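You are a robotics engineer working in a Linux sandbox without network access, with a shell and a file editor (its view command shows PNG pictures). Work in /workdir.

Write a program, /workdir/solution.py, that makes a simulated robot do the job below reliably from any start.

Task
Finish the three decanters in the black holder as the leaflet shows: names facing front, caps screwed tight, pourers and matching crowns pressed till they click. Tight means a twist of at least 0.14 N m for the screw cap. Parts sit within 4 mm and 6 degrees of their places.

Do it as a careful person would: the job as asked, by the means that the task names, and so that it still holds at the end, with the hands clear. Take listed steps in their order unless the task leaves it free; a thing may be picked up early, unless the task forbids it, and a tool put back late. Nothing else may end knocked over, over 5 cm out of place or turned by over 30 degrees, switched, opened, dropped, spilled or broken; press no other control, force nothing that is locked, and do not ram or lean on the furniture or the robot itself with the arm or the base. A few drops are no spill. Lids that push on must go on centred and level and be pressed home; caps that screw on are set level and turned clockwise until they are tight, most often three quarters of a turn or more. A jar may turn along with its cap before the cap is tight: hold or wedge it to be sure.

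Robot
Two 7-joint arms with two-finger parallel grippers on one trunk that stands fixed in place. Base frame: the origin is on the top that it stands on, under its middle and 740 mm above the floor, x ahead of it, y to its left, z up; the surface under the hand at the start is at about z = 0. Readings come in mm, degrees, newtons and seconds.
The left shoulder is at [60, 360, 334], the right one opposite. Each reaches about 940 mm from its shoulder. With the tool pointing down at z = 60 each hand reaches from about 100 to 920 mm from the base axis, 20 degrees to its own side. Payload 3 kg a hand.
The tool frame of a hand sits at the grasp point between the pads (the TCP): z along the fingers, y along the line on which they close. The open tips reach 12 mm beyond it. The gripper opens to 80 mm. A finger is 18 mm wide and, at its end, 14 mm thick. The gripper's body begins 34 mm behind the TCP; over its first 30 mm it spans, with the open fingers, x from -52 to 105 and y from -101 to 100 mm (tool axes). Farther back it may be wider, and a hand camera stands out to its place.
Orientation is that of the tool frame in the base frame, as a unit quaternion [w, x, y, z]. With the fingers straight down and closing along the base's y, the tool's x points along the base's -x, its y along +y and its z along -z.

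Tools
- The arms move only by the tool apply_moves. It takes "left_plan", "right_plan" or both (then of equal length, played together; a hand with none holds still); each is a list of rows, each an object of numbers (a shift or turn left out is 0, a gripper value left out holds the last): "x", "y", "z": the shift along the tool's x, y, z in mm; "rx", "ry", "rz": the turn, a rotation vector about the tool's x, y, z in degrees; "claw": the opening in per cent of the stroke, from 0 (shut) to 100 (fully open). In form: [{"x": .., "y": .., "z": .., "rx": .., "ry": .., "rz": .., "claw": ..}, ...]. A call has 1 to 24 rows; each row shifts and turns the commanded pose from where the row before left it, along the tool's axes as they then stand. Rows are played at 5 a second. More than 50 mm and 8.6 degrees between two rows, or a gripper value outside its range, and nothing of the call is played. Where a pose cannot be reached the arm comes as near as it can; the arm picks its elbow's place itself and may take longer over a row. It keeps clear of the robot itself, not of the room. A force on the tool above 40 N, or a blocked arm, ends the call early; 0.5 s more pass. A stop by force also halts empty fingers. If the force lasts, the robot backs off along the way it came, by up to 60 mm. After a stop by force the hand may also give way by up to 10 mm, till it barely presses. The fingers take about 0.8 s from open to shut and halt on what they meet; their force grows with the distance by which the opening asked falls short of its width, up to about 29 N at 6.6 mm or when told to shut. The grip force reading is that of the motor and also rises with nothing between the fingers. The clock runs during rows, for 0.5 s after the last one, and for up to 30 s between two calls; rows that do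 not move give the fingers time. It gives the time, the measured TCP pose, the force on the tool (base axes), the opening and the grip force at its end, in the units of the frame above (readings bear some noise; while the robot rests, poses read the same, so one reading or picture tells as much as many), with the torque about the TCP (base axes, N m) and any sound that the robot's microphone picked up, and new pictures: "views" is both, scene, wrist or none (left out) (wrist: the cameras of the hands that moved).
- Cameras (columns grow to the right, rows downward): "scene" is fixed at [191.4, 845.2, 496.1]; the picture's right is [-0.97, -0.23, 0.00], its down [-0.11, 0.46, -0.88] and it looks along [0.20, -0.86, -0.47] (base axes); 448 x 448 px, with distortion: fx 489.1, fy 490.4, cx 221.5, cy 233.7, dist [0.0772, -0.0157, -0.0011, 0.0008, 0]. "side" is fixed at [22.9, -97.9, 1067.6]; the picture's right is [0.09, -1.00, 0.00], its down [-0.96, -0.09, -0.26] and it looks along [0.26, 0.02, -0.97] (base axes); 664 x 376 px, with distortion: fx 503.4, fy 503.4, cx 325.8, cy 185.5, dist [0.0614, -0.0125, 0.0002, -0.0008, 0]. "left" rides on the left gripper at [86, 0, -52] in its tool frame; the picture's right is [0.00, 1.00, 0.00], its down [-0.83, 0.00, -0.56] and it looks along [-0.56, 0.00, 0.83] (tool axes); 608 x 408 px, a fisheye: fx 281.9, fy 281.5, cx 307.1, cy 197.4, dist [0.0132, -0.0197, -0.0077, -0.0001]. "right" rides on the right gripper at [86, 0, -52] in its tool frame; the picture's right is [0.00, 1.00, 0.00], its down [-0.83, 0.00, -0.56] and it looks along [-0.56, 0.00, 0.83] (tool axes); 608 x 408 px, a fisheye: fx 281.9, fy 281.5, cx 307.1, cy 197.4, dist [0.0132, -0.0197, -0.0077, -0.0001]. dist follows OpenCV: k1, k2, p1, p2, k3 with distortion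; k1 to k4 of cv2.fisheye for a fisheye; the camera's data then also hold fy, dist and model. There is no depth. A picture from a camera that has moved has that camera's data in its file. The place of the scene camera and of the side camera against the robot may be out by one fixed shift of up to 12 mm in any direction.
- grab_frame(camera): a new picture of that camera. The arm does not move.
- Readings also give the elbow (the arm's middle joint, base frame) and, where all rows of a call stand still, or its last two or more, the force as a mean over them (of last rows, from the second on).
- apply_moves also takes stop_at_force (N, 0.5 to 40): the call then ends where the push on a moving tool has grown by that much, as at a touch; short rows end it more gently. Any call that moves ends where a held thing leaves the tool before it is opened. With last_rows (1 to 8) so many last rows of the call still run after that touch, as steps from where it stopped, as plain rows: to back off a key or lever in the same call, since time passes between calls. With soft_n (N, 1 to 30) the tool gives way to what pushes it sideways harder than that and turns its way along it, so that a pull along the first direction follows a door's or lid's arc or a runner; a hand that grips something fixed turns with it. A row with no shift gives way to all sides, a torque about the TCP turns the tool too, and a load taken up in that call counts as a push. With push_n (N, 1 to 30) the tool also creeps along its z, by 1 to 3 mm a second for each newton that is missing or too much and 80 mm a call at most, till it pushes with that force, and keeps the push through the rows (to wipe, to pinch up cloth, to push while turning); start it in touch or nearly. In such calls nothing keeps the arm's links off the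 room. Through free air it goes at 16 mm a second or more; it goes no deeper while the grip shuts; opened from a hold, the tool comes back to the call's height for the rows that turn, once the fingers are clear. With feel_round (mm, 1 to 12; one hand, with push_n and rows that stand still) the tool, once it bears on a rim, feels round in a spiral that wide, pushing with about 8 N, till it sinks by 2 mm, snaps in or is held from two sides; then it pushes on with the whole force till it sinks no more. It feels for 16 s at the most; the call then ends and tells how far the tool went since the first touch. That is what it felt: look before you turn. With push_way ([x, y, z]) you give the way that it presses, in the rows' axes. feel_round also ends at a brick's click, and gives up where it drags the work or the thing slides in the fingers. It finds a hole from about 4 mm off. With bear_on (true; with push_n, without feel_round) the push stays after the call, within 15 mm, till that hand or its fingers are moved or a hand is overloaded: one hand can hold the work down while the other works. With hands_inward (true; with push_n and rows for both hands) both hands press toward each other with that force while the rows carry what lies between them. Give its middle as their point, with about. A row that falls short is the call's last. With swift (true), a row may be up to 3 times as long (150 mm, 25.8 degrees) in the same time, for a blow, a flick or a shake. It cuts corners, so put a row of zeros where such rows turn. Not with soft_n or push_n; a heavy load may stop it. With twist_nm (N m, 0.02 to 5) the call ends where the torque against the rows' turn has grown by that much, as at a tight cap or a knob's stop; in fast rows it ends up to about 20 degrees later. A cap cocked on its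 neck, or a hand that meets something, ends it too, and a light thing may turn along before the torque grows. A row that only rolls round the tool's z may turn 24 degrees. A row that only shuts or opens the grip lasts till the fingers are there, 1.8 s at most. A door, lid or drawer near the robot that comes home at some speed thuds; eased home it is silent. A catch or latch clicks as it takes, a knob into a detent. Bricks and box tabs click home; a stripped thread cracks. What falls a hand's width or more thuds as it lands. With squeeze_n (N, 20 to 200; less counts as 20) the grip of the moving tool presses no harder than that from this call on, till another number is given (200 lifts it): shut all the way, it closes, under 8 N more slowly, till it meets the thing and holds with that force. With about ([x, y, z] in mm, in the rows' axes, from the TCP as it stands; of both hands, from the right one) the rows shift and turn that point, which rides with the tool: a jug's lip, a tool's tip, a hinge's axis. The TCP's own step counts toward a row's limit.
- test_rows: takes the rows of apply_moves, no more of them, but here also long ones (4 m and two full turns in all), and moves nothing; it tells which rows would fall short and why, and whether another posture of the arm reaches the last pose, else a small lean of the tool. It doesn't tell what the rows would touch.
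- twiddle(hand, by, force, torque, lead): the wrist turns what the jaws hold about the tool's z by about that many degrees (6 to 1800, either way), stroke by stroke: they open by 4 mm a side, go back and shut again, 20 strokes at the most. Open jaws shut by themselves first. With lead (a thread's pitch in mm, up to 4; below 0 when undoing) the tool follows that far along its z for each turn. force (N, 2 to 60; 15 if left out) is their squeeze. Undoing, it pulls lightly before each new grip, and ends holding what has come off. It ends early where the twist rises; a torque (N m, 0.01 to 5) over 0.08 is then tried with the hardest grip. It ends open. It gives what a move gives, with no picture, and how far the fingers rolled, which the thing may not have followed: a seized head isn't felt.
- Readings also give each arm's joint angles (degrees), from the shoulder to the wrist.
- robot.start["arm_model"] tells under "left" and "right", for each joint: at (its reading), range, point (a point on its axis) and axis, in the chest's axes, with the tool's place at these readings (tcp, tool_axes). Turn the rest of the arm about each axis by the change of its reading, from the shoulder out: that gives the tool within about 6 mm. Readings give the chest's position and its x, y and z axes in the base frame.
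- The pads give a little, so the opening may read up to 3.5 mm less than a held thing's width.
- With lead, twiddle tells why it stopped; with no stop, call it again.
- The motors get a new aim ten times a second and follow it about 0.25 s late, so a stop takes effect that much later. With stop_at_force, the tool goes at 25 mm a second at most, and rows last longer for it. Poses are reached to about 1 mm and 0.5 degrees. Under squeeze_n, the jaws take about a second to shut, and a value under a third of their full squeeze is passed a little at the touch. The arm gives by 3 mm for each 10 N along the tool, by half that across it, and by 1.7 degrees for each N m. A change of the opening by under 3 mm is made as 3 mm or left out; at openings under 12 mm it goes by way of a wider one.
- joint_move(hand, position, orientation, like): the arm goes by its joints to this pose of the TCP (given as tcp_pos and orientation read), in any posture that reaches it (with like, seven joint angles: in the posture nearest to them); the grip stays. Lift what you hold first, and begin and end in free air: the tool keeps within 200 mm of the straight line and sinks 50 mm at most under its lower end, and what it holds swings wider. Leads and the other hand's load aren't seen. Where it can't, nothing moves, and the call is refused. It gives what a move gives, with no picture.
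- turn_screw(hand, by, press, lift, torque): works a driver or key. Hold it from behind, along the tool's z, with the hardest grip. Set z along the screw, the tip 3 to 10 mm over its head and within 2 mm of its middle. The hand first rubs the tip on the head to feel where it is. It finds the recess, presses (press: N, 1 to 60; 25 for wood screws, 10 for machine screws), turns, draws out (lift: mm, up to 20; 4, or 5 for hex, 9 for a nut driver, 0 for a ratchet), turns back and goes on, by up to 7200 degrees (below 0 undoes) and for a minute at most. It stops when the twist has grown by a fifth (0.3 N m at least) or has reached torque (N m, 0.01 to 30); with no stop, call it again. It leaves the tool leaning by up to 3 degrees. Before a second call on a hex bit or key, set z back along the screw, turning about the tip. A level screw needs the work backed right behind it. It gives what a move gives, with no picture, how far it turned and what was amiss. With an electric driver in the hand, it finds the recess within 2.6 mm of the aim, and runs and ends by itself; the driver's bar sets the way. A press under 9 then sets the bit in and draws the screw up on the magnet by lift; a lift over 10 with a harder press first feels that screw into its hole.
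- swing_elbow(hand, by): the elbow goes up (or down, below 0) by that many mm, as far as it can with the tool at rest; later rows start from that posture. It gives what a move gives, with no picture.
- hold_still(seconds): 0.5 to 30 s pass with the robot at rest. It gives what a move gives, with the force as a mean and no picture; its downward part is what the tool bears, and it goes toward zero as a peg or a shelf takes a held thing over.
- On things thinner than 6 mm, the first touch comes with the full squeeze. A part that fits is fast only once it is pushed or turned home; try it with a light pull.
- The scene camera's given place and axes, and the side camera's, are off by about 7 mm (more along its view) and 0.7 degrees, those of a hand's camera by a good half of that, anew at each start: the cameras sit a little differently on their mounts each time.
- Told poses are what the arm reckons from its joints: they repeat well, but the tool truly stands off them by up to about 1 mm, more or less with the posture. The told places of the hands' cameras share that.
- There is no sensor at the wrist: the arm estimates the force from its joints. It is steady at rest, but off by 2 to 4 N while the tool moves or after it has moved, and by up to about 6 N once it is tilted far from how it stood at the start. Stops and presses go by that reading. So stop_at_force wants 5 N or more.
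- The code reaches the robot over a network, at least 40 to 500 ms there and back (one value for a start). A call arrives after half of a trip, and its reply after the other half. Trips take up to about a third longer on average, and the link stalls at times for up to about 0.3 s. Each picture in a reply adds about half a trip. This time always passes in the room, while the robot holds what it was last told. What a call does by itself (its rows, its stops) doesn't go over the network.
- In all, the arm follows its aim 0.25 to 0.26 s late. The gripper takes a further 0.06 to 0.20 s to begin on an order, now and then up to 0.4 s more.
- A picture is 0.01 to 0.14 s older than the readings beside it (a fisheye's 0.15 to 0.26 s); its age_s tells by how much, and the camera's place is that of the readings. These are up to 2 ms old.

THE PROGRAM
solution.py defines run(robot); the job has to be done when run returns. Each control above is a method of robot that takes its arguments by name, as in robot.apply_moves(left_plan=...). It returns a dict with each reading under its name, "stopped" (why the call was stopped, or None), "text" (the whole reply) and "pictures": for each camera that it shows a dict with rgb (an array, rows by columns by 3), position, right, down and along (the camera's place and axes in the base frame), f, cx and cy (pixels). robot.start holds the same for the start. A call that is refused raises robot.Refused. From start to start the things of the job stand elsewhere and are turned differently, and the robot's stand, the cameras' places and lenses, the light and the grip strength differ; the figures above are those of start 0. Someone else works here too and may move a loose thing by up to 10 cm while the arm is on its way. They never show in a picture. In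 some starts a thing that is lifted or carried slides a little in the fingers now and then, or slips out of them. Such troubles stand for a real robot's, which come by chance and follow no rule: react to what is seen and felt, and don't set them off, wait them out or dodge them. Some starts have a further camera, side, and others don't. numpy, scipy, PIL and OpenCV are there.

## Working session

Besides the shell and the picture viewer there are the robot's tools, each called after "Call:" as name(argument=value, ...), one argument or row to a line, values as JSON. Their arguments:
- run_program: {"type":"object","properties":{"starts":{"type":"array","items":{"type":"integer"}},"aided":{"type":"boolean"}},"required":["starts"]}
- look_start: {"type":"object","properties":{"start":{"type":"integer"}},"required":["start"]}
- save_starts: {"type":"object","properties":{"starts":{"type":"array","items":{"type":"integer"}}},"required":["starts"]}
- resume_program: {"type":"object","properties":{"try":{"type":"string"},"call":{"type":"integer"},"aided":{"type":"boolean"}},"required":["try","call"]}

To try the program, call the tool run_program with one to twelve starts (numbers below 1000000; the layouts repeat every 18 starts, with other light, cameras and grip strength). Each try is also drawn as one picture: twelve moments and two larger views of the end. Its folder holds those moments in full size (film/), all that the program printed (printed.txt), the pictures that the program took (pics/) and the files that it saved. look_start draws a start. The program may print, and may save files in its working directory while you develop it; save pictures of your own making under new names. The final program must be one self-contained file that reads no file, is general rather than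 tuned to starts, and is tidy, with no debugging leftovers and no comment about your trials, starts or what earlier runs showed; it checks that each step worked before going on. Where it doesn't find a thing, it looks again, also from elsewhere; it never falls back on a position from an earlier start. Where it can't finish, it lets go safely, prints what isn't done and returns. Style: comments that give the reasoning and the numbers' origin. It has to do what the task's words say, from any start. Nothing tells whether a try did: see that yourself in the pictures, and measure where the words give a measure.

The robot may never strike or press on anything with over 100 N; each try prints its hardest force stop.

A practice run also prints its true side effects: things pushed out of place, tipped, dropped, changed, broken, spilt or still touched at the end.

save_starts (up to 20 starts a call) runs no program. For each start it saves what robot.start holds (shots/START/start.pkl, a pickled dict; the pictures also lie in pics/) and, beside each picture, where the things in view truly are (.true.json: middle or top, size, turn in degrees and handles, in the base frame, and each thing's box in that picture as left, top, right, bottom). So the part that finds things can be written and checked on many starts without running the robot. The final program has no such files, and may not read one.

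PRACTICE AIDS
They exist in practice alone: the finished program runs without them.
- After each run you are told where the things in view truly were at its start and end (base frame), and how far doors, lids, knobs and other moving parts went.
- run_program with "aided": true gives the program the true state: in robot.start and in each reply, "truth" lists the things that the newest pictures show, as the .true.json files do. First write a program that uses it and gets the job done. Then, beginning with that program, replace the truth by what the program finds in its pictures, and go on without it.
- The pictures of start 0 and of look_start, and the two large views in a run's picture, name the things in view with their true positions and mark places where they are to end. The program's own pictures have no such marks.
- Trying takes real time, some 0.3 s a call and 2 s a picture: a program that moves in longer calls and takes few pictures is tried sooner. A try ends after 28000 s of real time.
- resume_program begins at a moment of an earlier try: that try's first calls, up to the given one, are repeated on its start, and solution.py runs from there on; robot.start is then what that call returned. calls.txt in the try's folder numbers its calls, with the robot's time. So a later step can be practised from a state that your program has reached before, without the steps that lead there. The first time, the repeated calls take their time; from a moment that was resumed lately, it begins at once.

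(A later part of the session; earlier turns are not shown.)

```bash
cd /workdir; ls; ls src; wc -l src/*; ls runs | tail -20
```

```text
build.py
dev
pics
runs
shots
solution.py
src
src_017
start0
tmp
a_things.py
b_arm.py
c_vision.py
d_room.py
e_job.py
z_debug.py
zz_test.py
  219 src/a_things.py
  228 src/b_arm.py
  377 src/c_vision.py
  299 src/d_room.py
  463 src/e_job.py
   41 src/z_debug.py
   40 src/zz_test.py
 1667 total
014_start5
014_start6
014_start7
014_start8
014_start9
015_start0
015_start4
015_start9
016_start0
016_start4
017_start1
017_start2
017_start3
017_start5
017_start6
017_start7
018_start10
018_start8
019_start11
019_start12
```

```bash
cd /workdir; cat src/a_things.py src/b_arm.py
```

```text
"""Finish three decanters in their holder, as the leaflet shows.

The leaflet's order is kept: decanters, collars, pourers, screw caps, crowns.
Everything is found with the two hand cameras, which are first calibrated on the
holder. Each part is measured again just before it is gripped, and once more in
the fingers, together with its seat, just before it goes on. Heights, clicks, the
twist and a last look tell whether a step has worked.

Lengths are in mm, angles in degrees, forces in N. A pose is a 4 x 4 matrix in the
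base frame; a thing's pose sits in the middle of its foot, with z along its axis.
"""
import heapq
import itertools
from collections import Counter, namedtuple
from functools import lru_cache

import cv2
import numpy as np
from scipy import ndimage, optimize
from scipy.sparse.csgraph import dijkstra
from scipy.spatial.transform import Rotation

X, Y, Z = np.eye(3)
CROSS = np.cross(np.eye(3), np.eye(3)[:, None])   # CROSS @ a @ b is the cross product of a and b


class Setback(Exception):
    """A step has not worked; the text says why."""


class Slipped(Setback):
    def __init__(self, part):
        super().__init__(f'the {part} has slipped out of the fingers')
        self.part = part


# ------------------------------------------------------------------ geometry

def spin(axis, degrees):
    """Rotation matrix about a unit axis, or a stack of them for an array of angles."""
    k = CROSS @ axis
    t = np.radians(degrees)[..., None, None]
    return np.eye(3) + np.sin(t) * k + (1 - np.cos(t)) * (k @ k)


def frame(at=(0, 0, 0), turn=np.eye(3)):
    pose = np.eye(4)
    pose[:3, :3], pose[:3, 3] = turn, at
    return pose


def nudge(six):
    """The pose for a shift and a rotation vector."""
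    return frame(six[:3], Rotation.from_rotvec(six[3:], degrees=True).as_matrix())


def turn_vector(turn):
    return Rotation.from_matrix(turn).as_rotvec(degrees=True)


def inverse(pose):
    return frame(-pose[:3, 3] @ pose[:3, :3], pose[:3, :3].T)


def carried(pose, points):
    return points @ pose[:3, :3].T + pose[:3, 3]


def raised(pose, by):
    return frame(by * Z) @ pose


def apart(a, b):
    """Distance between two poses, seen from above."""
    return float(np.linalg.norm(a[:2, 3] - b[:2, 3]))


def tilt(pose):
    return float(np.degrees(np.arccos(np.clip(pose[2, 2], -1, 1))))


def heading(direction):
    return float(np.degrees(np.arctan2(direction[1], direction[0])))


def unit(v):
    return v / (np.linalg.norm(v, axis=-1, keepdims=True) + 1e-12)


def tool_turn(yaw, lean=0):
    """Fingers down, the camera looking towards yaw; a lean swings the fingers that way too."""
    return spin(Z, yaw) @ spin(Y, -lean) @ np.diag([-1.0, 1.0, -1.0])


def lathe(*profile, sides=40):
    """Corner points of a round solid from (radius, height) pairs."""
    a = np.arange(sides) * 2 * np.pi / sides
    return np.vstack([np.c_[r * np.cos(a), r * np.sin(a), np.full(sides, z)] for r, z in profile])


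def block(corner, *profile):
    """Corner points of a solid with rounded uprights from (half x, half y, height) triples."""
    a = np.radians([0, 22.5, 45, 67.5, 90])
    layers = [np.c_[hx + corner * (np.cos(a) - 1), hy + corner * (np.sin(a) - 1), np.full(5, z)]
              for hx, hy, z in profile]
    return np.vstack([layer * [sx, sy, 1] for layer in layers for sx in (1, -1) for sy in (1, -1)])


def box(xs, ys, zs):
    return np.array(list(itertools.product(xs, ys, zs)), float)


def skin(xs, ys, zs, step):
    """Points all over the faces of a box."""
    spans = np.array([xs, ys, zs], float)
    grid = box(*(np.linspace(a, b, int(np.ceil(abs(b - a) / step)) + 1) for a, b in spans))
    return grid[(grid[:, :, None] == spans).any((1, 2))]


# -------------------------------------------------------------------- things

# For clearances and lines of sight a convex piece is wrapped in planes with these normals.
FACETS = unit(np.vstack([lathe((1, 0), sides=16), lathe((1, 1), (1, -1), sides=8), Z, -Z]))

POCKET_PITCH = 110   # between the holder's three pockets
RACK_PITCH = 55      # between the pourers in their rack

# Each thing as convex pieces, measured from its outline in pictures taken all round it.
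SHAPES = {
    'decanter': [np.vstack([block(6.5, (24.3, 24.3, 0), (25.8, 25.8, 2), (25.8, 25.8, 101), (25.3, 25.3, 103.5),
                                  (24.4, 24.4, 105)), lathe((13, 110))]),
                 lathe((12.5, 106), (12.5, 136))],
    'collar': [lathe((20.5, 0), (20.9, 0.4), (20.9, 11.6), (20.5, 12))],
    'pourer': [lathe((12, 11), (12, 20.9)), lathe((7.6, 20.9), (6.2, 26.2)), lathe((7.7, 0), (9, 11))],
    'cap': [lathe((16.1, 0), (16.6, 0.5), (16.6, 33), (16, 34.5), (14.8, 35.2))],
    'crown': [lathe((20.4, 0), (20.8, 0.4), (20.8, 42), (19.6, 44.1), (17.5, 45), (10, 46.5), (1, 47))],
    'holder': [box((-41.9, 41.9), (-185.2, 185.2), (0, 5.7))]
              + [box((-38.4, 38.4), (y - 40.5, y + 40.5), (5.7, 28.1)) for y in (-POCKET_PITCH, 0, POCKET_PITCH)],
    'rack': [block(1, (22, 85.5, 0), (22, 85.5, 14))],
    'leaflet': [box((0, 4), (-210, 210), (0, 327)) @ spin(Y, 36).T],
}
# The rims of the openings, and the pourer's shoulder.
MOUTHS = {'decanter': [], 'collar': [lathe((13, 0)), lathe((13, 12))], 'pourer': [lathe((4.5, 26.2))],
          'cap': [lathe((12.5, 0))], 'crown': [lathe((16.5, 0))]}
POURER_RINGS = MOUTHS['pourer'] + [lathe((12, 20.9))]

# For each kind of part, in the leaflet's order: the TCP's height over its foot, the width read
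# when it is gripped there, and the opening that passes it; the height of its waist, by which it
# is taken when it has fallen. Then the height of its foot where it would meet the rim of its
# seat, where it comes to rest inside, and where it is home. These were felt with the hand.
Step = namedtuple('Step', 'grip width opening waist rim rest home')
STEPS = {
    'decanter': Step(124, 23.4, 56, 122, 31, 8, 8),
    'collar': Step(14, 40.2, 62, 6, 144, 114, 114),
    'pourer': Step(27, 22.4, 42, 16, 144, 133.5, 132),
    'cap': Step(28, 32.2, 52, 20, 159, 134.5, 128),
    'crown': Step(34, 40.6, 60, 26, 163, 127, 126),
}


class Thing:
    """Something in the room: its kind, colour and shape, and where it is believed to be."""

    def __init__(self, kind, colour=None, pose=np.eye(4), pieces=None):
        self.kind, self.colour, self.pose = kind, colour, pose
        self.named = 0.0   # for a decanter: how sure it is that the name is on its x faces
        self.tried = 0     # how often a hand has gone for it
        self.pieces = SHAPES[kind] if pieces is None else pieces
        self.planes = np.array([(piece @ FACETS.T).max(0) for piece in self.pieces])
        self.corners = np.vstack(self.pieces)
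        self.heart = (self.corners.min(0) + self.corners.max(0)) / 2
        self.size = np.linalg.norm(self.corners - self.heart, axis=1).max()

    def __str__(self):
        return f'{self.colour} {self.kind}' if self.kind in ('decanter', 'crown') else self.kind

    @property
    def middle(self):
        return carried(self.pose, self.heart)

    @property
    def fallen(self):
        return tilt(self.pose) > 10

    def resting(self, spot, turn, height=0):
        """Its pose in some turn, with its middle over a spot and its lowest point at a height."""
        return frame([*(spot - turn[:2] @ self.heart), height - (self.corners @ turn[2]).min()], turn)

    def distance(self, point):
        """How far a point is from each piece, at the least."""
        return (FACETS @ ((point - self.pose[:3, 3]) @ self.pose[:3, :3]) - self.planes).max(1)

    def crossed(self, eye, points, margin):
        """Where the lines from the eye (0) to the points (1) enter each piece; inf if they don't."""
        back = inverse(self.pose)
        eye = carried(back, eye)
        slope = (carried(back, points) - eye) @ FACETS.T + 1e-9
        hits = (self.planes + margin - eye @ FACETS.T)[:, None] / slope
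        enter = np.where(slope < 0, hits, 0).max(2)
        leave = np.where(slope > 0, hits, np.inf).min(2)
        return np.where(enter < leave, enter, np.inf)


def fixture(xs, ys, zs, pose=np.eye(4)):
    return Thing('fixture', 'pale', pose, [box(xs, ys, zs)])


def clearance(points, radii, things, enough=40.0):
    """The smallest gap between some balls and some things, counted up to `enough`."""
    centre = points.mean(0)
    span = (np.linalg.norm(points - centre, axis=1) + radii).max()
    for thing in things:
        near = thing.planes[thing.distance(centre) < span + enough]
        if len(near):
            heights = FACETS @ thing.pose[:3, :3].T @ (points - thing.pose[:3, 3]).T
            enough = min(enough, *(((heights - planes[:, None]).max(0) - radii).min() for planes in near))
    return enough


# ---------------------------------------------------------------------- arms

# The hand in tool axes. The outer sizes are the data sheet's; pictures of the hand show that
# only a narrow spine (camera in front, a small block behind) stands out from the flat body.
HAND_BOXES = [((-27, 27), (-103, 103), (-112, -34)),
              ((-53, 108), (-18, 18), (-95, -42)),
              ((-55, 55), (-90, 90), (-148, -108))]
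HAND_SKIN = np.vstack([skin(*b, step=16) for b in HAND_BOXES])
TIP = 12   # the finger tips reach this far beyond the TCP


def finger_boxes(opening):
    """Slim tips and thicker roots."""
    return [((-half, half), (side * opening / 2, side * (opening / 2 + thick)), zs)
            for side in (1, -1) for half, thick, zs in ((9.5, 15, (-8, TIP)), (11, 27, (-34, -8)))]


def finger_skin(opening):
    return np.vstack([skin(*b, step=7) for b in finger_boxes(opening)])


def angle_about(axis, u, v):
    """The turn about the axis that takes u towards v."""
    return np.degrees(np.arctan2((v @ (CROSS @ axis) * u).sum(-1), (u * v).sum(-1) - (u @ axis) * (v @ axis)))


def two_turns(a, b, u, v, sign):
    """The angles about the square axes b, then a, that take u to v; sign picks one of two."""
    along_a, along_b = v @ a, u @ b
    across = sign * np.sqrt((v * v).sum(-1) - along_a ** 2 - along_b ** 2)
    between = along_a[..., None] * a + along_b[..., None] * b + across[..., None] * (CROSS @ a @ b)
    return angle_about(a, between, v), angle_about(b, u, between)


class Chain:
    """One arm's kinematics, from the model that the robot gives."""

    def __init__(self, start, side):
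        model = start['arm_model'][side]
        chest = frame(start['chest position'], np.array(start['chest axes']).T)
        self.zero, self.range = np.array(model['at']), np.array(model['range'])
        self.points = carried(chest, np.array(model['point']))
        self.axes = unit(np.array(model['axis']) @ chest[:3, :3].T)
        self.tool = chest @ frame(model['tcp'], np.array(model['tool_axes']).T)

    def forward(self, joints):
        """The tool's pose, and a point and the direction of each joint's axis."""
        moved, points, axes = np.eye(4), [], []
        for point, axis, angle in zip(self.points, self.axes, joints - self.zero):
            points.append(carried(moved, point))
            axes.append(moved[:3, :3] @ axis)
            turn = spin(axis, angle)
            moved = moved @ frame(point - turn @ point, turn)
        return moved @ self.tool, points, axes

    def links(self, joints):
        """Balls (middles, radii) that cover the arm from the shoulder to the wrist."""
        tool, p, a = self.forward(joints)
        forearm = a[4] * ((p[3] - p[4]) @ a[4])
        balls = [(p[0] + (p[2] - p[0]) * s, 68) for s in (0.35, 0.65, 0.95)]
        balls += [(p[4] + forearm * s, 60) for s in (0.85, 0.65)]
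        balls += [(carried(tool, -back * Z), 52) for back in (165, 210, 250)]
        for side in (1, -1):
            balls += [(p[0] + side * 55 * a[1], 72), (p[3] + side * 50 * a[3], 65), (p[4] + side * 62 * a[5], 60),
                      (p[4] + forearm * 0.2 + side * 55 * a[5], 55),
                      (p[4] + forearm * 0.45 + side * 30 * a[5], 55)]
        return np.array([b[0] for b in balls]), np.array([b[1] for b in balls], float)

    def postures(self, pose, last):
        """All joint settings that reach a pose, for some settings of the last joint.

        With the last joint given, the wrist's place fixes the elbow's bend; the two wrist
        joints and the three shoulder joints then follow, each group in two ways.
        """
        axes, (shoulder, elbow, wrist) = self.axes, self.points[[0, 3, 4]]
        last = last - self.zero[6]
        moved = pose @ inverse(self.tool)
        turn = moved[:3, :3] @ spin(axes[6], -last)
        reach = carried(moved, self.points[6]) + turn @ (wrist - self.points[6]) - shoulder
        upper, lower = shoulder - elbow, wrist - elbow
        found = []
        with np.errstate(invalid='ignore'):
            bend = np.arccos((upper @ upper + lower @ lower - (reach ** 2).sum(1))
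                             / (2 * np.linalg.norm(upper) * np.linalg.norm(lower)))
            d4 = angle_about(axes[3], lower, upper) % 360 - np.degrees(bend)
            unbend = spin(axes[3], -d4)
            for wrist_way in (1, -1):
                d5, d6 = two_turns(axes[4], axes[5], -np.einsum('nij,ni->nj', turn, reach),
                                   unbend @ upper - lower, wrist_way)
                rest = turn @ spin(axes[5], -d6) @ spin(axes[4], -d5) @ unbend
                for shoulder_way in (1, -1):
                    d1, d2 = two_turns(axes[0], axes[1], np.broadcast_to(axes[2], reach.shape),
                                       rest @ axes[2], shoulder_way)
                    d3 = angle_about(axes[2], axes[3],
                                     spin(axes[1], -d2) @ spin(axes[0], -d1) @ rest @ axes[3])
                    found.append(np.c_[d1, d2, d3, d4, d5, d6, last])
        centre = self.range.mean(1)
        found = (np.vstack(found) + self.zero - centre + 180) % 360 - 180 + centre
        return found[self.play(found).min(1) > 3]

    def play(self, joints):
        """How far each joint is from the nearer end of its range."""
        return np.minimum(joints - self.range[:, 0], self.range[:, 1] - joints)

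    def strain(self, joints):
        """Low for an upright elbow, an untwisted wrist and joints well inside their ranges.

        From such a posture straight moves leave the elbow where it is; near a joint's end, or
        at full stretch, the robot swings the elbow sideways to get on.
        """
        joints = np.atleast_2d(joints)
        cramped = (np.clip(1 - self.play(joints) / 22, 0, 1) ** 2).sum(1)
        stretched = np.clip(1 - joints[:, 3] / 70, 0, 1) ** 2
        return 6 * cramped + 20 * stretched + (joints[:, 2] / 70) ** 2 + (joints[:, 4] / 50) ** 2

    def easiest(self, pose, near=None):
        """The least strained posture for a pose, close to another if one is given; or None."""
        last = np.arange(*self.range[6], 3.0)
        for _ in range(2):   # coarse, then fine: with the upper arm upright, a little changes much
            found = self.postures(pose, last)
            if not len(found):
                return None
            cost = self.strain(found) + (0 if near is None else (((found - near) / 40) ** 2).sum(1))
            best = found[np.argmin(cost)]
            last = best[6] + np.linspace(-3, 3, 41)
        return best


class Arm:
    """One arm: its latest readings and the ways it moves."""

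    def __init__(self, robot, side):
        self.robot, self.side = robot, side
        self.chain = Chain(robot.start, side)
        self.outward = np.sign(self.chain.points[0, 1])
        self.heard = ''
        self.opening = 80        # what the fingers were last opened to
        self.held = None         # the part in the fingers
        self.hold = None         # and its pose in tool axes
        self.note(robot.start)
        self.aim = self.pose     # the commanded pose, on which rows build

        # The camera's pose in tool axes. Pictures are placed by the tool's pose, like the moves.
        picture = robot.start['pictures'][side]
        self.mount = inverse(self.pose) @ frame(picture['position'],
                                                np.c_[picture['right'], picture['down'], picture['along']])

        # The arm's foot and column stay where they are.
        shoulder = self.chain.points[0]
        self.base = Thing('base', 'pale', frame(shoulder * [1, 1, 0]), [
            box((-150, 22), (-96, 96), (0, 22)), box((-155, 0), (-80, 80), (0, 110)),
            lathe((75, 0), (68, 150), (66, 380), sides=16)])
        # While the other arm works, this one rests high up.
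        tool = frame(shoulder + [380, 0, 450], tool_turn(0, 40))
        self.rest = self.chain.easiest(tool)
        balls = [middle + 1.02 * radius * FACETS for middle, radius in zip(*self.chain.links(self.rest))]
        self.resting = Thing('arm', pieces=balls + [carried(tool, box(*b)) for b in HAND_BOXES + finger_boxes(80)])

    def note(self, reply):
        w, x, y, z = reply[f'{self.side}_orientation']
        self.pose = frame(reply[f'{self.side}_tcp_pos'], Rotation.from_quat([x, y, z, w]).as_matrix())
        self.joints = np.array(reply[f'{self.side}_joint angles'], float)
        self.force = np.array(reply[f'{self.side}_contact_force'], float)  #DBG
        self.width = reply[f'{self.side}_gripper_width']
        self.stopped = reply.get('stopped')
        self.heard += f' {reply.get("heard") or ""}'
        if self.held:
            self.held.pose = self.pose @ self.hold

    def call(self, control, **arguments):
        try:
            reply = getattr(self.robot, control)(**arguments)
        except self.robot.Refused as refusal:
            raise Setback(f'{control} was refused: {refusal}') from None
        self.note(reply)
        trace_call(self, control, arguments, reply)  #DBG
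        if self.held and (self.width < 6 or 'left the tool' in (self.stopped or '')):
            lost, self.held, self.aim = self.held, None, self.pose
            raise Slipped(lost)
        return reply

    def play(self, rows, **options):
        return self.call('apply_moves', **{f'{self.side}_plan': rows}, **options)

    def rows_to(self, goal, step):
        """Equal rows along the straight line from the commanded pose (8.6 degrees is the limit)."""
        shift = goal[:3, 3] - self.aim[:3, 3]
        turn = turn_vector(self.aim[:3, :3].T @ goal[:3, :3])
        count = int(np.ceil(max(np.linalg.norm(shift) / step, np.linalg.norm(turn) / 8, 1)))
        axes, rows = self.aim[:3, :3], []
        for _ in range(count):
            row = np.r_[shift @ axes, turn] / count
            rows.append(dict(zip(('x', 'y', 'z', 'rx', 'ry', 'rz'), row.tolist())))
            axes = axes @ Rotation.from_rotvec(row[3:], degrees=True).as_matrix()
        return rows

    def glide(self, goal, step=40, **options):
        """Move straight to a pose. False if a touch or anything else ended the move early."""
        rows = self.rows_to(goal, step)
        for first in range(0, len(rows), 24):
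            reply = self.play(rows[first:first + 24], **options)
            if self.stopped or any('out of reach' in key for key in reply):
                self.aim = self.pose
                return False
        self.aim = goal
        return True

    def swing(self, joints):
        """Go by the joints to a posture."""
        goal = self.chain.forward(joints)[0]
        x, y, z, w = Rotation.from_matrix(goal[:3, :3]).as_quat().tolist()
        self.call('joint_move', hand=self.side, position=goal[:3, 3].tolist(),
                  orientation=[w, x, y, z], like=joints.tolist())
        self.aim = self.pose if self.stopped else goal
        return not self.stopped

    def jaws(self, opening):
        self.opening = opening or self.opening
        self.play([{'claw': opening / 0.8}])   # the stroke is 80 mm

    def look(self):
        """A picture from the hand's camera, after a rest longer than the picture's age."""
        self.call('hold_still', seconds=0.5)
        reply = self.robot.grab_frame(camera=self.side)
        trace_view(self, reply)  #DBG
        return View(reply['pictures'][self.side], self)
```

```bash
cd /workdir; cat src/c_vision.py
```

```text
# -------------------------------------------------------------------- vision

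# How strongly a pixel has each colour. The channels are scaled so that the table is (1, 1, 1).
TONES = {
    'red': lambda r, g, b: np.minimum(r - g, r + b - 2 * g) / 2,
    'green': lambda r, g, b: g - np.maximum(r, b),
    'blue': lambda r, g, b: (b - np.maximum(r, g)) / 2,
    'gold': lambda r, g, b: np.minimum(r, g) - b + np.clip(g - 1.3, 0, 0.4),   # it may glare
    'wood': lambda r, g, b: np.minimum(r - b, 2 * b - 0.8 * r),                # far less vivid than gold
    'pale': lambda r, g, b: np.min([2 * b - r - g, 3 * np.minimum(r, g) - 2.1 * b, g - 0.42], 0),
    'black': lambda r, g, b: 1 - (r + g + b) / 3,
}
# A pixel counts as having a colour if its tone passes this share of its brightness.
SHARES = {'red': 0.15, 'green': 0.2, 'blue': 0.15, 'gold': 0.3, 'wood': 0.28, 'pale': 0.1, 'black': 1.0}


class View:
    """One picture from a hand's fisheye camera."""

    def __init__(self, picture, arm):
        self.arm, self.tool, self.raw = arm, arm.pose, picture['rgb']
        self.focal = np.array([picture['f'], picture['fy']])
        self.centre = np.array([picture['cx'], picture['cy']])
        self.angles = np.linspace(0, 1.25, 500)
        self.radii = self.angles * np.polyval([*picture['dist'][3::-1], 1], self.angles ** 2)
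        self.tones = {}

        # The picture ends at a circle, and the hand's fingers and body hide a part of it.
        rows, columns = self.raw.shape[:2]
        pixels = np.mgrid[1:columns:3, 1:rows:3].T
        rays = self.rays(pixels.reshape(-1, 2))
        hand = Thing('hand', pose=arm.pose, pieces=[box(*b) for b in HAND_BOXES[:1] + finger_boxes(arm.width)])
        free = np.isinf(hand.crossed(self.eye, self.eye + rays, 1.5)).all(0) & (rays @ self.camera[:3, 2] > 0.53)
        self.free = cv2.resize(free.reshape(pixels.shape[:2]).astype(np.uint8), (columns, rows),
                               interpolation=cv2.INTER_NEAREST) > 0
        self.free[:3] = self.free[-3:] = self.free[:, :3] = self.free[:, -3:] = False

        # Exposure and colour cast vary: most of what lies below the hand is table.
        below = self.raw[1::3, 1::3].reshape(-1, 3)[free & (rays[:, 2] < -0.6)].astype(np.float32) + 1
        light = below.mean(1)
        table = below[(light > 0.6 * np.percentile(light, 75)) & (below.min(1) > 0.5 * below.max(1))]
        self.white = np.median(table / table.mean(1, keepdims=True), axis=0) * np.median(table.mean(1))

    @property
    def camera(self):
        return self.tool @ self.arm.mount

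    @property
    def eye(self):
        return self.camera[:3, 3]

    def project(self, points, camera=None):
        local = carried(inverse(self.camera if camera is None else camera), points)
        across = np.hypot(local[..., 0], local[..., 1]) + 1e-9
        radius = np.interp(np.arctan2(across, local[..., 2]), self.angles, self.radii)
        return self.centre + self.focal * local[..., :2] * (radius / across)[..., None]

    def rays(self, pixels):
        flat = (pixels - self.centre) / self.focal
        angle = np.interp(np.linalg.norm(flat, axis=-1), self.radii, self.angles)[..., None]
        return np.concatenate([unit(flat) * np.sin(angle), np.cos(angle)], -1) @ self.camera[:3, :3].T

    def tone(self, colour):
        """The colour's strength in each pixel, and whether it is enough to count."""
        if colour not in self.tones:
            rgb = cv2.GaussianBlur(self.raw / self.white.astype(np.float32), (0, 0), 0.6)
            tone = TONES[colour](*np.moveaxis(rgb, 2, 0))
            self.tones[colour] = tone, tone > SHARES[colour] * np.clip(rgb.mean(2), 0.3, 1.0)
        return self.tones[colour]

    @staticmethod
    def sample(image, pixels, smooth=0):
        return ndimage.map_coordinates(image, [pixels[..., 1], pixels[..., 0]], order=smooth, mode='nearest')

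    def first_hit(self, points, things):
        """Where the lines from the eye (0) through the points (1) first meet a thing; inf if never."""
        first = np.full(len(points), np.inf)
        for thing in things:
            towards = thing.middle - self.eye
            if (np.linalg.norm(np.cross(unit(points - self.eye), towards), axis=1) < thing.size + 3).any():
                first = np.minimum(first, thing.crossed(self.eye, points, 1.5).min(0))
        return first

    def shows(self, points, others=()):
        """Which points are in the picture and hidden neither by the hand nor by other things."""
        return self.sample(self.free, self.project(points)) & (self.first_hit(points, others) > 1)

    def outline(self, thing, others=(), rings=()):
        """Visible points on a thing's outline, their pixels, and the outward normals there.

        If `rings` on its surface are given, they count too, and so do all its inner outlines.
        """
        ahead = unit(thing.middle - self.eye)
        right = unit(np.cross(ahead, [0.31, 0.57, 0.76]))   # any direction off the line of sight
        axes = np.array([right, np.cross(ahead, right), ahead])
        points, tangents = [], []
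        for index, piece in enumerate([*thing.pieces[:TRACED.get(thing.kind)], *rings]):
            corners = carried(thing.pose, piece)
            local = (corners - self.eye) @ axes.T
            flat = (local[:, :2] / np.maximum(local[:, 2:], 1) * self.focal).astype(np.float32)
            loop = cv2.convexHull(flat, returnPoints=False)[:, 0]
            loop = np.r_[loop, loop[0]]
            run = np.r_[0, np.cumsum(np.linalg.norm(np.diff(flat[loop], axis=0), axis=1))]
            marks = np.linspace(0, run[-1], int(np.clip(run[-1] / 3, 24, 200)), endpoint=False)
            on = np.stack([np.interp(marks, run, corners[loop, k]) for k in range(3)], 1)
            along = np.diff(corners[loop], axis=0)[np.searchsorted(run, marks, 'right') - 1]
            if rings:
                clear = (thing.crossed(self.eye, on, -0.7) > 1).all(0)
            else:
                clear = np.isinf(np.delete(thing.crossed(self.eye, on, 0.7), index, axis=0)).all(0)
            points.append(on[clear])
            tangents.append(unit(along[clear]))
        points, tangents = np.vstack(points), np.vstack(tangents)
        seen = self.shows(points, others)
        pixels = self.project(points[seen])
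        along = unit(self.project(points[seen] + 0.1 * tangents[seen]) - pixels)
        return points[seen], pixels, np.c_[along[:, 1], -along[:, 0]]

    def edges(self, thing, others, reach):
        """Where the thing really ends, within `reach` pixels of its expected outline.

        The cameras smear colour over a few pixels but keep brightness sharp. So the colour has
        to fade across an edge, and the step in brightness then places it. A pourer takes on
        the colour of what is near it, so it goes by brightness alone, its inner edges too.
        Returns outline points, edge pixels, normals and weights.
        """
        grey = thing.kind == 'pourer'
        points, pixels, normals = self.outline(thing, others, POURER_RINGS if grey else ())
        steps = np.arange(-reach - 3, reach + 3.1, 0.5)
        line = pixels[:, None] + steps[:, None] * normals[:, None]
        sideways = np.c_[-normals[:, 1], normals[:, 0]][:, None]
        tone, dark = (np.mean([self.sample(self.tone(colour)[0], line + k * sideways, 1) for k in (-1, 0, 1)], 0)
                      for colour in (thing.colour, 'black'))
        fall, contrast = (ndimage.gaussian_filter1d(profile, 1.0, axis=1, order=1)[:, 5:-5]
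                          for profile in (-tone, dark))
        fades = 2 if grey else np.clip(np.minimum(tone[:, :-10], tone[:, :-10] - tone[:, 10:]) / 0.1, 0, 1)
        strength = np.abs(contrast) + (0 if grey else np.maximum(fall, 0))
        trust = strength * fades * self.sample(self.free, line[:, 10:]) * np.exp(-0.3 * (steps[5:-5] / reach) ** 2)
        peaks = (strength[:, 1:-1] >= strength[:, :-2]) & (strength[:, 1:-1] > strength[:, 2:])
        best = np.argmax(trust[:, 1:-1] * peaks, axis=1) + 1
        each = np.arange(len(best))
        before, peak, after = (strength[each, best + k] for k in (-1, 0, 1))
        offset = steps[best + 5] + 0.25 * (before - after) / np.minimum(before - 2 * peak + after, -1e-6)
        weight = np.clip(trust[each, best] / 0.06, 0, 1) * peaks[each, best - 1]
        good = weight > 0.15
        return points[good], (pixels + offset[:, None] * normals)[good], normals[good], weight[good]


# Only a decanter's body is coloured; its neck is clear glass.
TRACED = {'decanter': 1}


def fit(thing, views, sway, others=(), reaches=(6, 3, 2), pivot=None, mounts=()):
    """Move a thing until its outline lies on the edges in the views.

    `sway` says how far it may plausibly be off, along and about the axes of the pivot, or
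    its own (0: not at all). The camera mounts of the arms in `mounts` are adjusted along with
    it. The last unknown is a swelling of the whole outline, as blur and glare cause it.
    Returns the number of edge points that agree with the result to within a pixel.
    """
    pivot = thing.pose if pivot is None else pivot
    within, mounted = inverse(pivot) @ thing.pose, [arm.mount for arm in mounts]
    scale = np.r_[sway, [6, 6, 6, 1, 1, 1] * len(mounts), 0.4].astype(float)
    state, loose = np.zeros(len(scale)), np.flatnonzero(scale)

    def apply(values):
        thing.pose = pivot @ nudge(values[:6]) @ within
        for k, arm in enumerate(mounts):
            arm.mount = mounted[k] @ nudge(values[6 * k + 6:6 * k + 12])

    def misses(values):
        apply(values)
        return np.concatenate([((view.project(carried(thing.pose, points)) - pixels) * normals).sum(1)
                               for view, points, pixels, normals in found]) - values[-1]

    for reach in reaches:
        found, trust = [], []
        for view in views:
            points, pixels, normals, weight = view.edges(thing, others, reach)
            found.append((view, carried(inverse(thing.pose), points), pixels, normals))
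            trust.append(weight)
        miss = misses(state)
        slopes = np.stack([(misses(state + 0.02 * np.eye(len(state))[k]) - miss) / 0.02 for k in loose], 1)
        step = np.zeros(len(loose))
        for spread in np.geomspace(reach, max(0.4, reach / 6), 6):   # ever less heed for stray edges
            weight = np.concatenate(trust) / (1 + ((miss + slopes @ step) / spread) ** 2)
            step = -np.linalg.solve(slopes.T * weight @ slopes + np.diag(scale[loose] ** -2),
                                    slopes.T @ (weight * miss) + state[loose] / scale[loose] ** 2)
        state[loose] += step
        miss = misses(state)
    thing.miss = miss; thing.bias = state[-1]  #DBG
    thing.found = found  #DBG
    return int((np.abs(miss) < 1).sum())


# The table as a map with 4 mm cells, over all that the arms reach.
MAP = np.stack(np.meshgrid(np.arange(-40, 700, 4.0), np.arange(-640, 660, 4.0), indexing='ij'), -1)


def find_slab(views, colour, height, inner, outer, yaws):
    """The best pose for a coloured rectangle on the table, and how well it matches (up to 1).

    `inner` and `outer` are (x from, x to, half width): the colour is in the first and
    not in the rest of the second.
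    """
    points = np.dstack([MAP, np.full(MAP.shape[:2], height)])
    votes, counts = np.zeros(MAP.shape[:2]), 1e-3
    for view in views:
        pixels = view.project(points)
        seen = view.sample(view.free, pixels)
        votes, counts = votes + (view.sample(view.tone(colour)[1], pixels) & seen), counts + seen
    share = (votes / counts).astype(np.float32)
    cells = np.stack(np.meshgrid(*[np.arange(-260, 261, 4.0)] * 2, indexing='ij'), -1)
    best = (-1, None)
    for yaw in yaws:
        x, y = np.moveaxis(cells @ spin(Z, yaw)[:2, :2], 2, 0)
        within, around = ((x > a) & (x < b) & (np.abs(y) < half) for a, b, half in (inner, outer))
        around &= ~within
        match = cv2.filter2D(share, -1, within / within.sum() - around / around.sum(),
                             borderType=cv2.BORDER_REPLICATE)
        if match.max() > best[0]:
            best = (match.max(), frame([*MAP.reshape(-1, 2)[match.argmax()], 0], spin(Z, yaw)))
    return best[1], float(best[0])


def likeness(thing, views, others=()):
    """How well the thing's colour fills its outline and stops there: 1 at best, None if unseen."""
    scores, weights = [], []
    for view in views:
        points, pixels, normals = view.outline(thing, others)
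        middle, range_ = view.project(thing.middle), np.linalg.norm(thing.middle - view.eye)
        if len(points) < 10 or np.linalg.norm(normals.mean(0)) > 0.7:   # only one side shows
            continue
        has = view.tone(thing.colour)[1]
        inward = (0.17,) if thing.kind == 'collar' else (0.17, 0.4)     # a collar is a ring
        inside = np.mean([view.sample(has, pixels + (middle - pixels) * f) for f in inward])
        beside = pixels + normals * (2 + 3 * view.focal[0] / range_)
        alike = [other for other in others if other.colour == thing.colour]
        bare = np.isinf(view.first_hit(view.eye + view.rays(beside), alike))
        scores.append(inside - (view.sample(has, beside) & bare).sum() / max(bare.sum(), 1))
        weights.append(len(points) / range_)
    return float(np.average(scores, weights=weights)) if scores else None


def blob_spots(thing, views, others):
    """Places on the table where a patch of the thing's colour and about its size was seen."""
    spots = []
    height = thing.middle[2]
    alike = [other for other in others if other.colour == thing.colour]
    for view in views:
        mask = (view.tone(thing.colour)[1] & view.free).astype(np.uint8)
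        mask[rows, columns] = np.isinf(view.first_hit(view.eye + view.rays(np.c_[columns, rows]), alike))
        _, _, stats, centres = cv2.connectedComponentsWithStats(mask)
        for area, ray in zip(stats[1:, cv2.CC_STAT_AREA], view.rays(centres[1:])):
            range_ = (height - view.eye[2]) / min(ray[2], -1e-3)
            spot = (view.eye + range_ * ray)[:2]
            share = area / (np.pi * (thing.size * view.focal[0] / range_) ** 2)
            if 0.12 < share < 1.5 and (spot > MAP[0, 0]).all() and (spot < MAP[-1, -1]).all():
                spots.append(spot)
    groups = []
    for spot in spots:
        group = next((g for g in groups if np.linalg.norm(g[0] - spot) < 0.4 * thing.size), None)
        if group is None:
            groups.append([spot])
        else:
            group.append(spot)
    return [np.median(group, axis=0) for group in groups]


def settle(thing, views, others, yaws=(0, 30, 60)):
    """Fit a standing thing from afar; a square one from several turns, of which the best is kept."""
    square, start, tries = thing.kind == 'decanter', thing.pose, []
    for yaw in yaws if square else (0,):
        thing.pose = start @ frame(turn=spin(Z, yaw))
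        tries.append((fit(thing, views, (15, 15, 0, 0, 0, 20 * square), others, (14, 8, 4, 2)), thing.pose))
    thing.pose = max(tries, key=lambda pair: pair[0])[1]


def silhouette_test(part, view, others):
    """A function that counts the pixels of a part's colour in its silhouette, less those without.

    Openings are dark and so left out: they tell the ends apart. A decanter's neck is pale.
    The count is given as a share of the area of a ball round the part.
    """
    radius = part.size * view.focal[0] / np.linalg.norm(part.middle - view.eye)
    step = min(radius / 25, 2)
    ticks = np.arange(-2.2 * radius, 2.2 * radius, step)
    pixels = view.project(part.middle) + np.stack(np.meshgrid(ticks, ticks), -1).reshape(-1, 2)
    ahead = view.eye + view.rays(pixels) * (np.linalg.norm(part.middle - view.eye) - part.size / 2)
    colours = [part.colour if index < TRACED.get(part.kind, 9) else 'pale' for index in range(len(part.pieces))]
    light = view.sample(np.median(view.raw, axis=2), pixels, 1)   # the middle channel fades most in a hollow
    gains = {}
    for colour in set(colours):
        alike = [other for other in others if other.colour == colour]
        counts = view.shows(ahead, others) & np.isinf(view.first_hit(ahead, alike))
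        has = view.sample(view.tone(colour)[1], pixels) & counts
        if part.kind == 'decanter':   # its labels break up the colour
            has = ndimage.binary_closing(has.reshape(len(ticks), -1), iterations=4).ravel()
        elif has.any():
            has &= light > 0.55 * np.percentile(light[has], 70)
        gains[colour] = (counts * (2.0 * has - 1)).reshape(len(ticks), -1) * step ** 2 / (np.pi * radius ** 2)

    def count(pose):
        canvas = np.zeros((len(ticks), len(ticks)), np.uint8)
        eye = carried(inverse(pose), view.eye)
        facing = [rim for rim in MOUTHS[part.kind] if (eye[2] - rim[0, 2]) * (rim[0, 2] - part.heart[2]) > 0]
        layers = [(piece, list(gains).index(colour) + 1) for piece, colour in zip(part.pieces, colours)]
        for points, label in layers[::-1] + [(rim, 0) for rim in facing]:
            cells = (view.project(carried(pose, points)) - pixels[0]) / step
            cv2.fillConvexPoly(canvas, cv2.convexHull((16 * cells).astype(np.int32)), label, shift=4)
        return sum(gain[canvas == label].sum() for label, gain in enumerate(gains.values(), 1))
    return count


def locate(part, views, others):
    """Find the pose of a part near its present place, whichever way it has fallen."""
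    tests = [silhouette_test(part, view, others) for view in views if view.shows(part.middle[None])[0]]

    def pose(values):
        x, y, height, slant, yaw = values   # nothing that it could lie on is higher than the holder
        return part.resting((x, y), spin(Z, yaw) @ spin(Y, slant), min(abs(height), 30))

    def misfit(values):   # of two like poses, the one that rests on the table is the likelier
        return 0.002 * min(abs(values[2]), 10) - sum(test(pose(values)) for test in tests) / max(len(tests), 1)

    def improved(values, steps, rounds):
        simplex = values + np.vstack([np.zeros(5), np.diag(steps)])
        return optimize.minimize(misfit, values, method='Nelder-Mead', options={
            'initial_simplex': simplex, 'maxfev': rounds, 'xatol': 0.3, 'fatol': 0.001}).x

    rough = improved(np.r_[part.middle[:2], 0, 45, 0], [0.4 * part.size] * 3 + [45, 60], 100)
    turns = [(slant, yaw) for slant in range(0, 181, 90 if part.kind == 'decanter' else 30)
             for yaw in range(0, 360, 30) if slant % 180 or yaw < 90]
    starts = sorted((np.r_[rough[:3], turn] for turn in turns), key=misfit)[:10]
    best = min((improved(start, [0.15 * part.size] * 3 + [15, 15], 100) for start in starts), key=misfit)
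    best = improved(best, [1.5, 1.5, 1.5, 6, 6], 150)
    part.pose = pose(best)
    part.misfit = misfit(best); part.vals = best  #DBG


def search(kind, colour, views, others, place):
    """Things of a kind on the table, as (likeness, thing); `place` is settle or locate."""
    found = []
    for spot in blob_spots(Thing(kind, colour), views, others):
        thing = Thing(kind, colour, frame([*spot, 0]))
        if clearance(thing.middle[None], 0, others) > 0 and (likeness(thing, views, others) or 0) > 0.05:
            place(thing, views, others)
            found.append((likeness(thing, views, others) or 0, thing))
    return found


def name_evidence(decanter, views, others):
    """Above 0 if the name is on the decanter's x faces, below 0 if on its y faces; 1 is ample.

    The name runs in gold down the middle of two opposite faces. From 39 to 55 mm above the
    foot the other two are plain. The strips beside the name show the bare glass for comparison.
    """
    evidence = 0.0
    for view, quarter in itertools.product(views, range(4)):
        face = decanter.pose @ frame(turn=spin(Z, 90 * quarter))
        strips = [carried(face, box([26], across, np.arange(39, 56, 2)))
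                  for across in (np.arange(-7, 8, 2), (-18, -16, 16, 18))]
        sight = view.eye - strips[0].mean(0)
        facing = unit(sight) @ face[:3, 0]
        if facing < 0.25 or not view.shows(np.vstack(strips), others).all():
            continue
        tone, has = view.tone(decanter.colour)
        middle, bare = (view.project(strip) for strip in strips)
        if view.sample(has, bare).mean() > 0.8:
            kept = view.sample(tone, middle, 1).mean() / view.sample(tone, bare, 1).mean()
            named = np.clip((0.77 - kept) / 0.2, -1, 1)
            decanter.log = getattr(decanter, 'log', []) + [(quarter, round(float(kept), 2), round(float(facing), 2))]  #DBG
            evidence += named * (-1) ** quarter * facing * 400 / max(np.linalg.norm(sight), 250)
    return evidence
```

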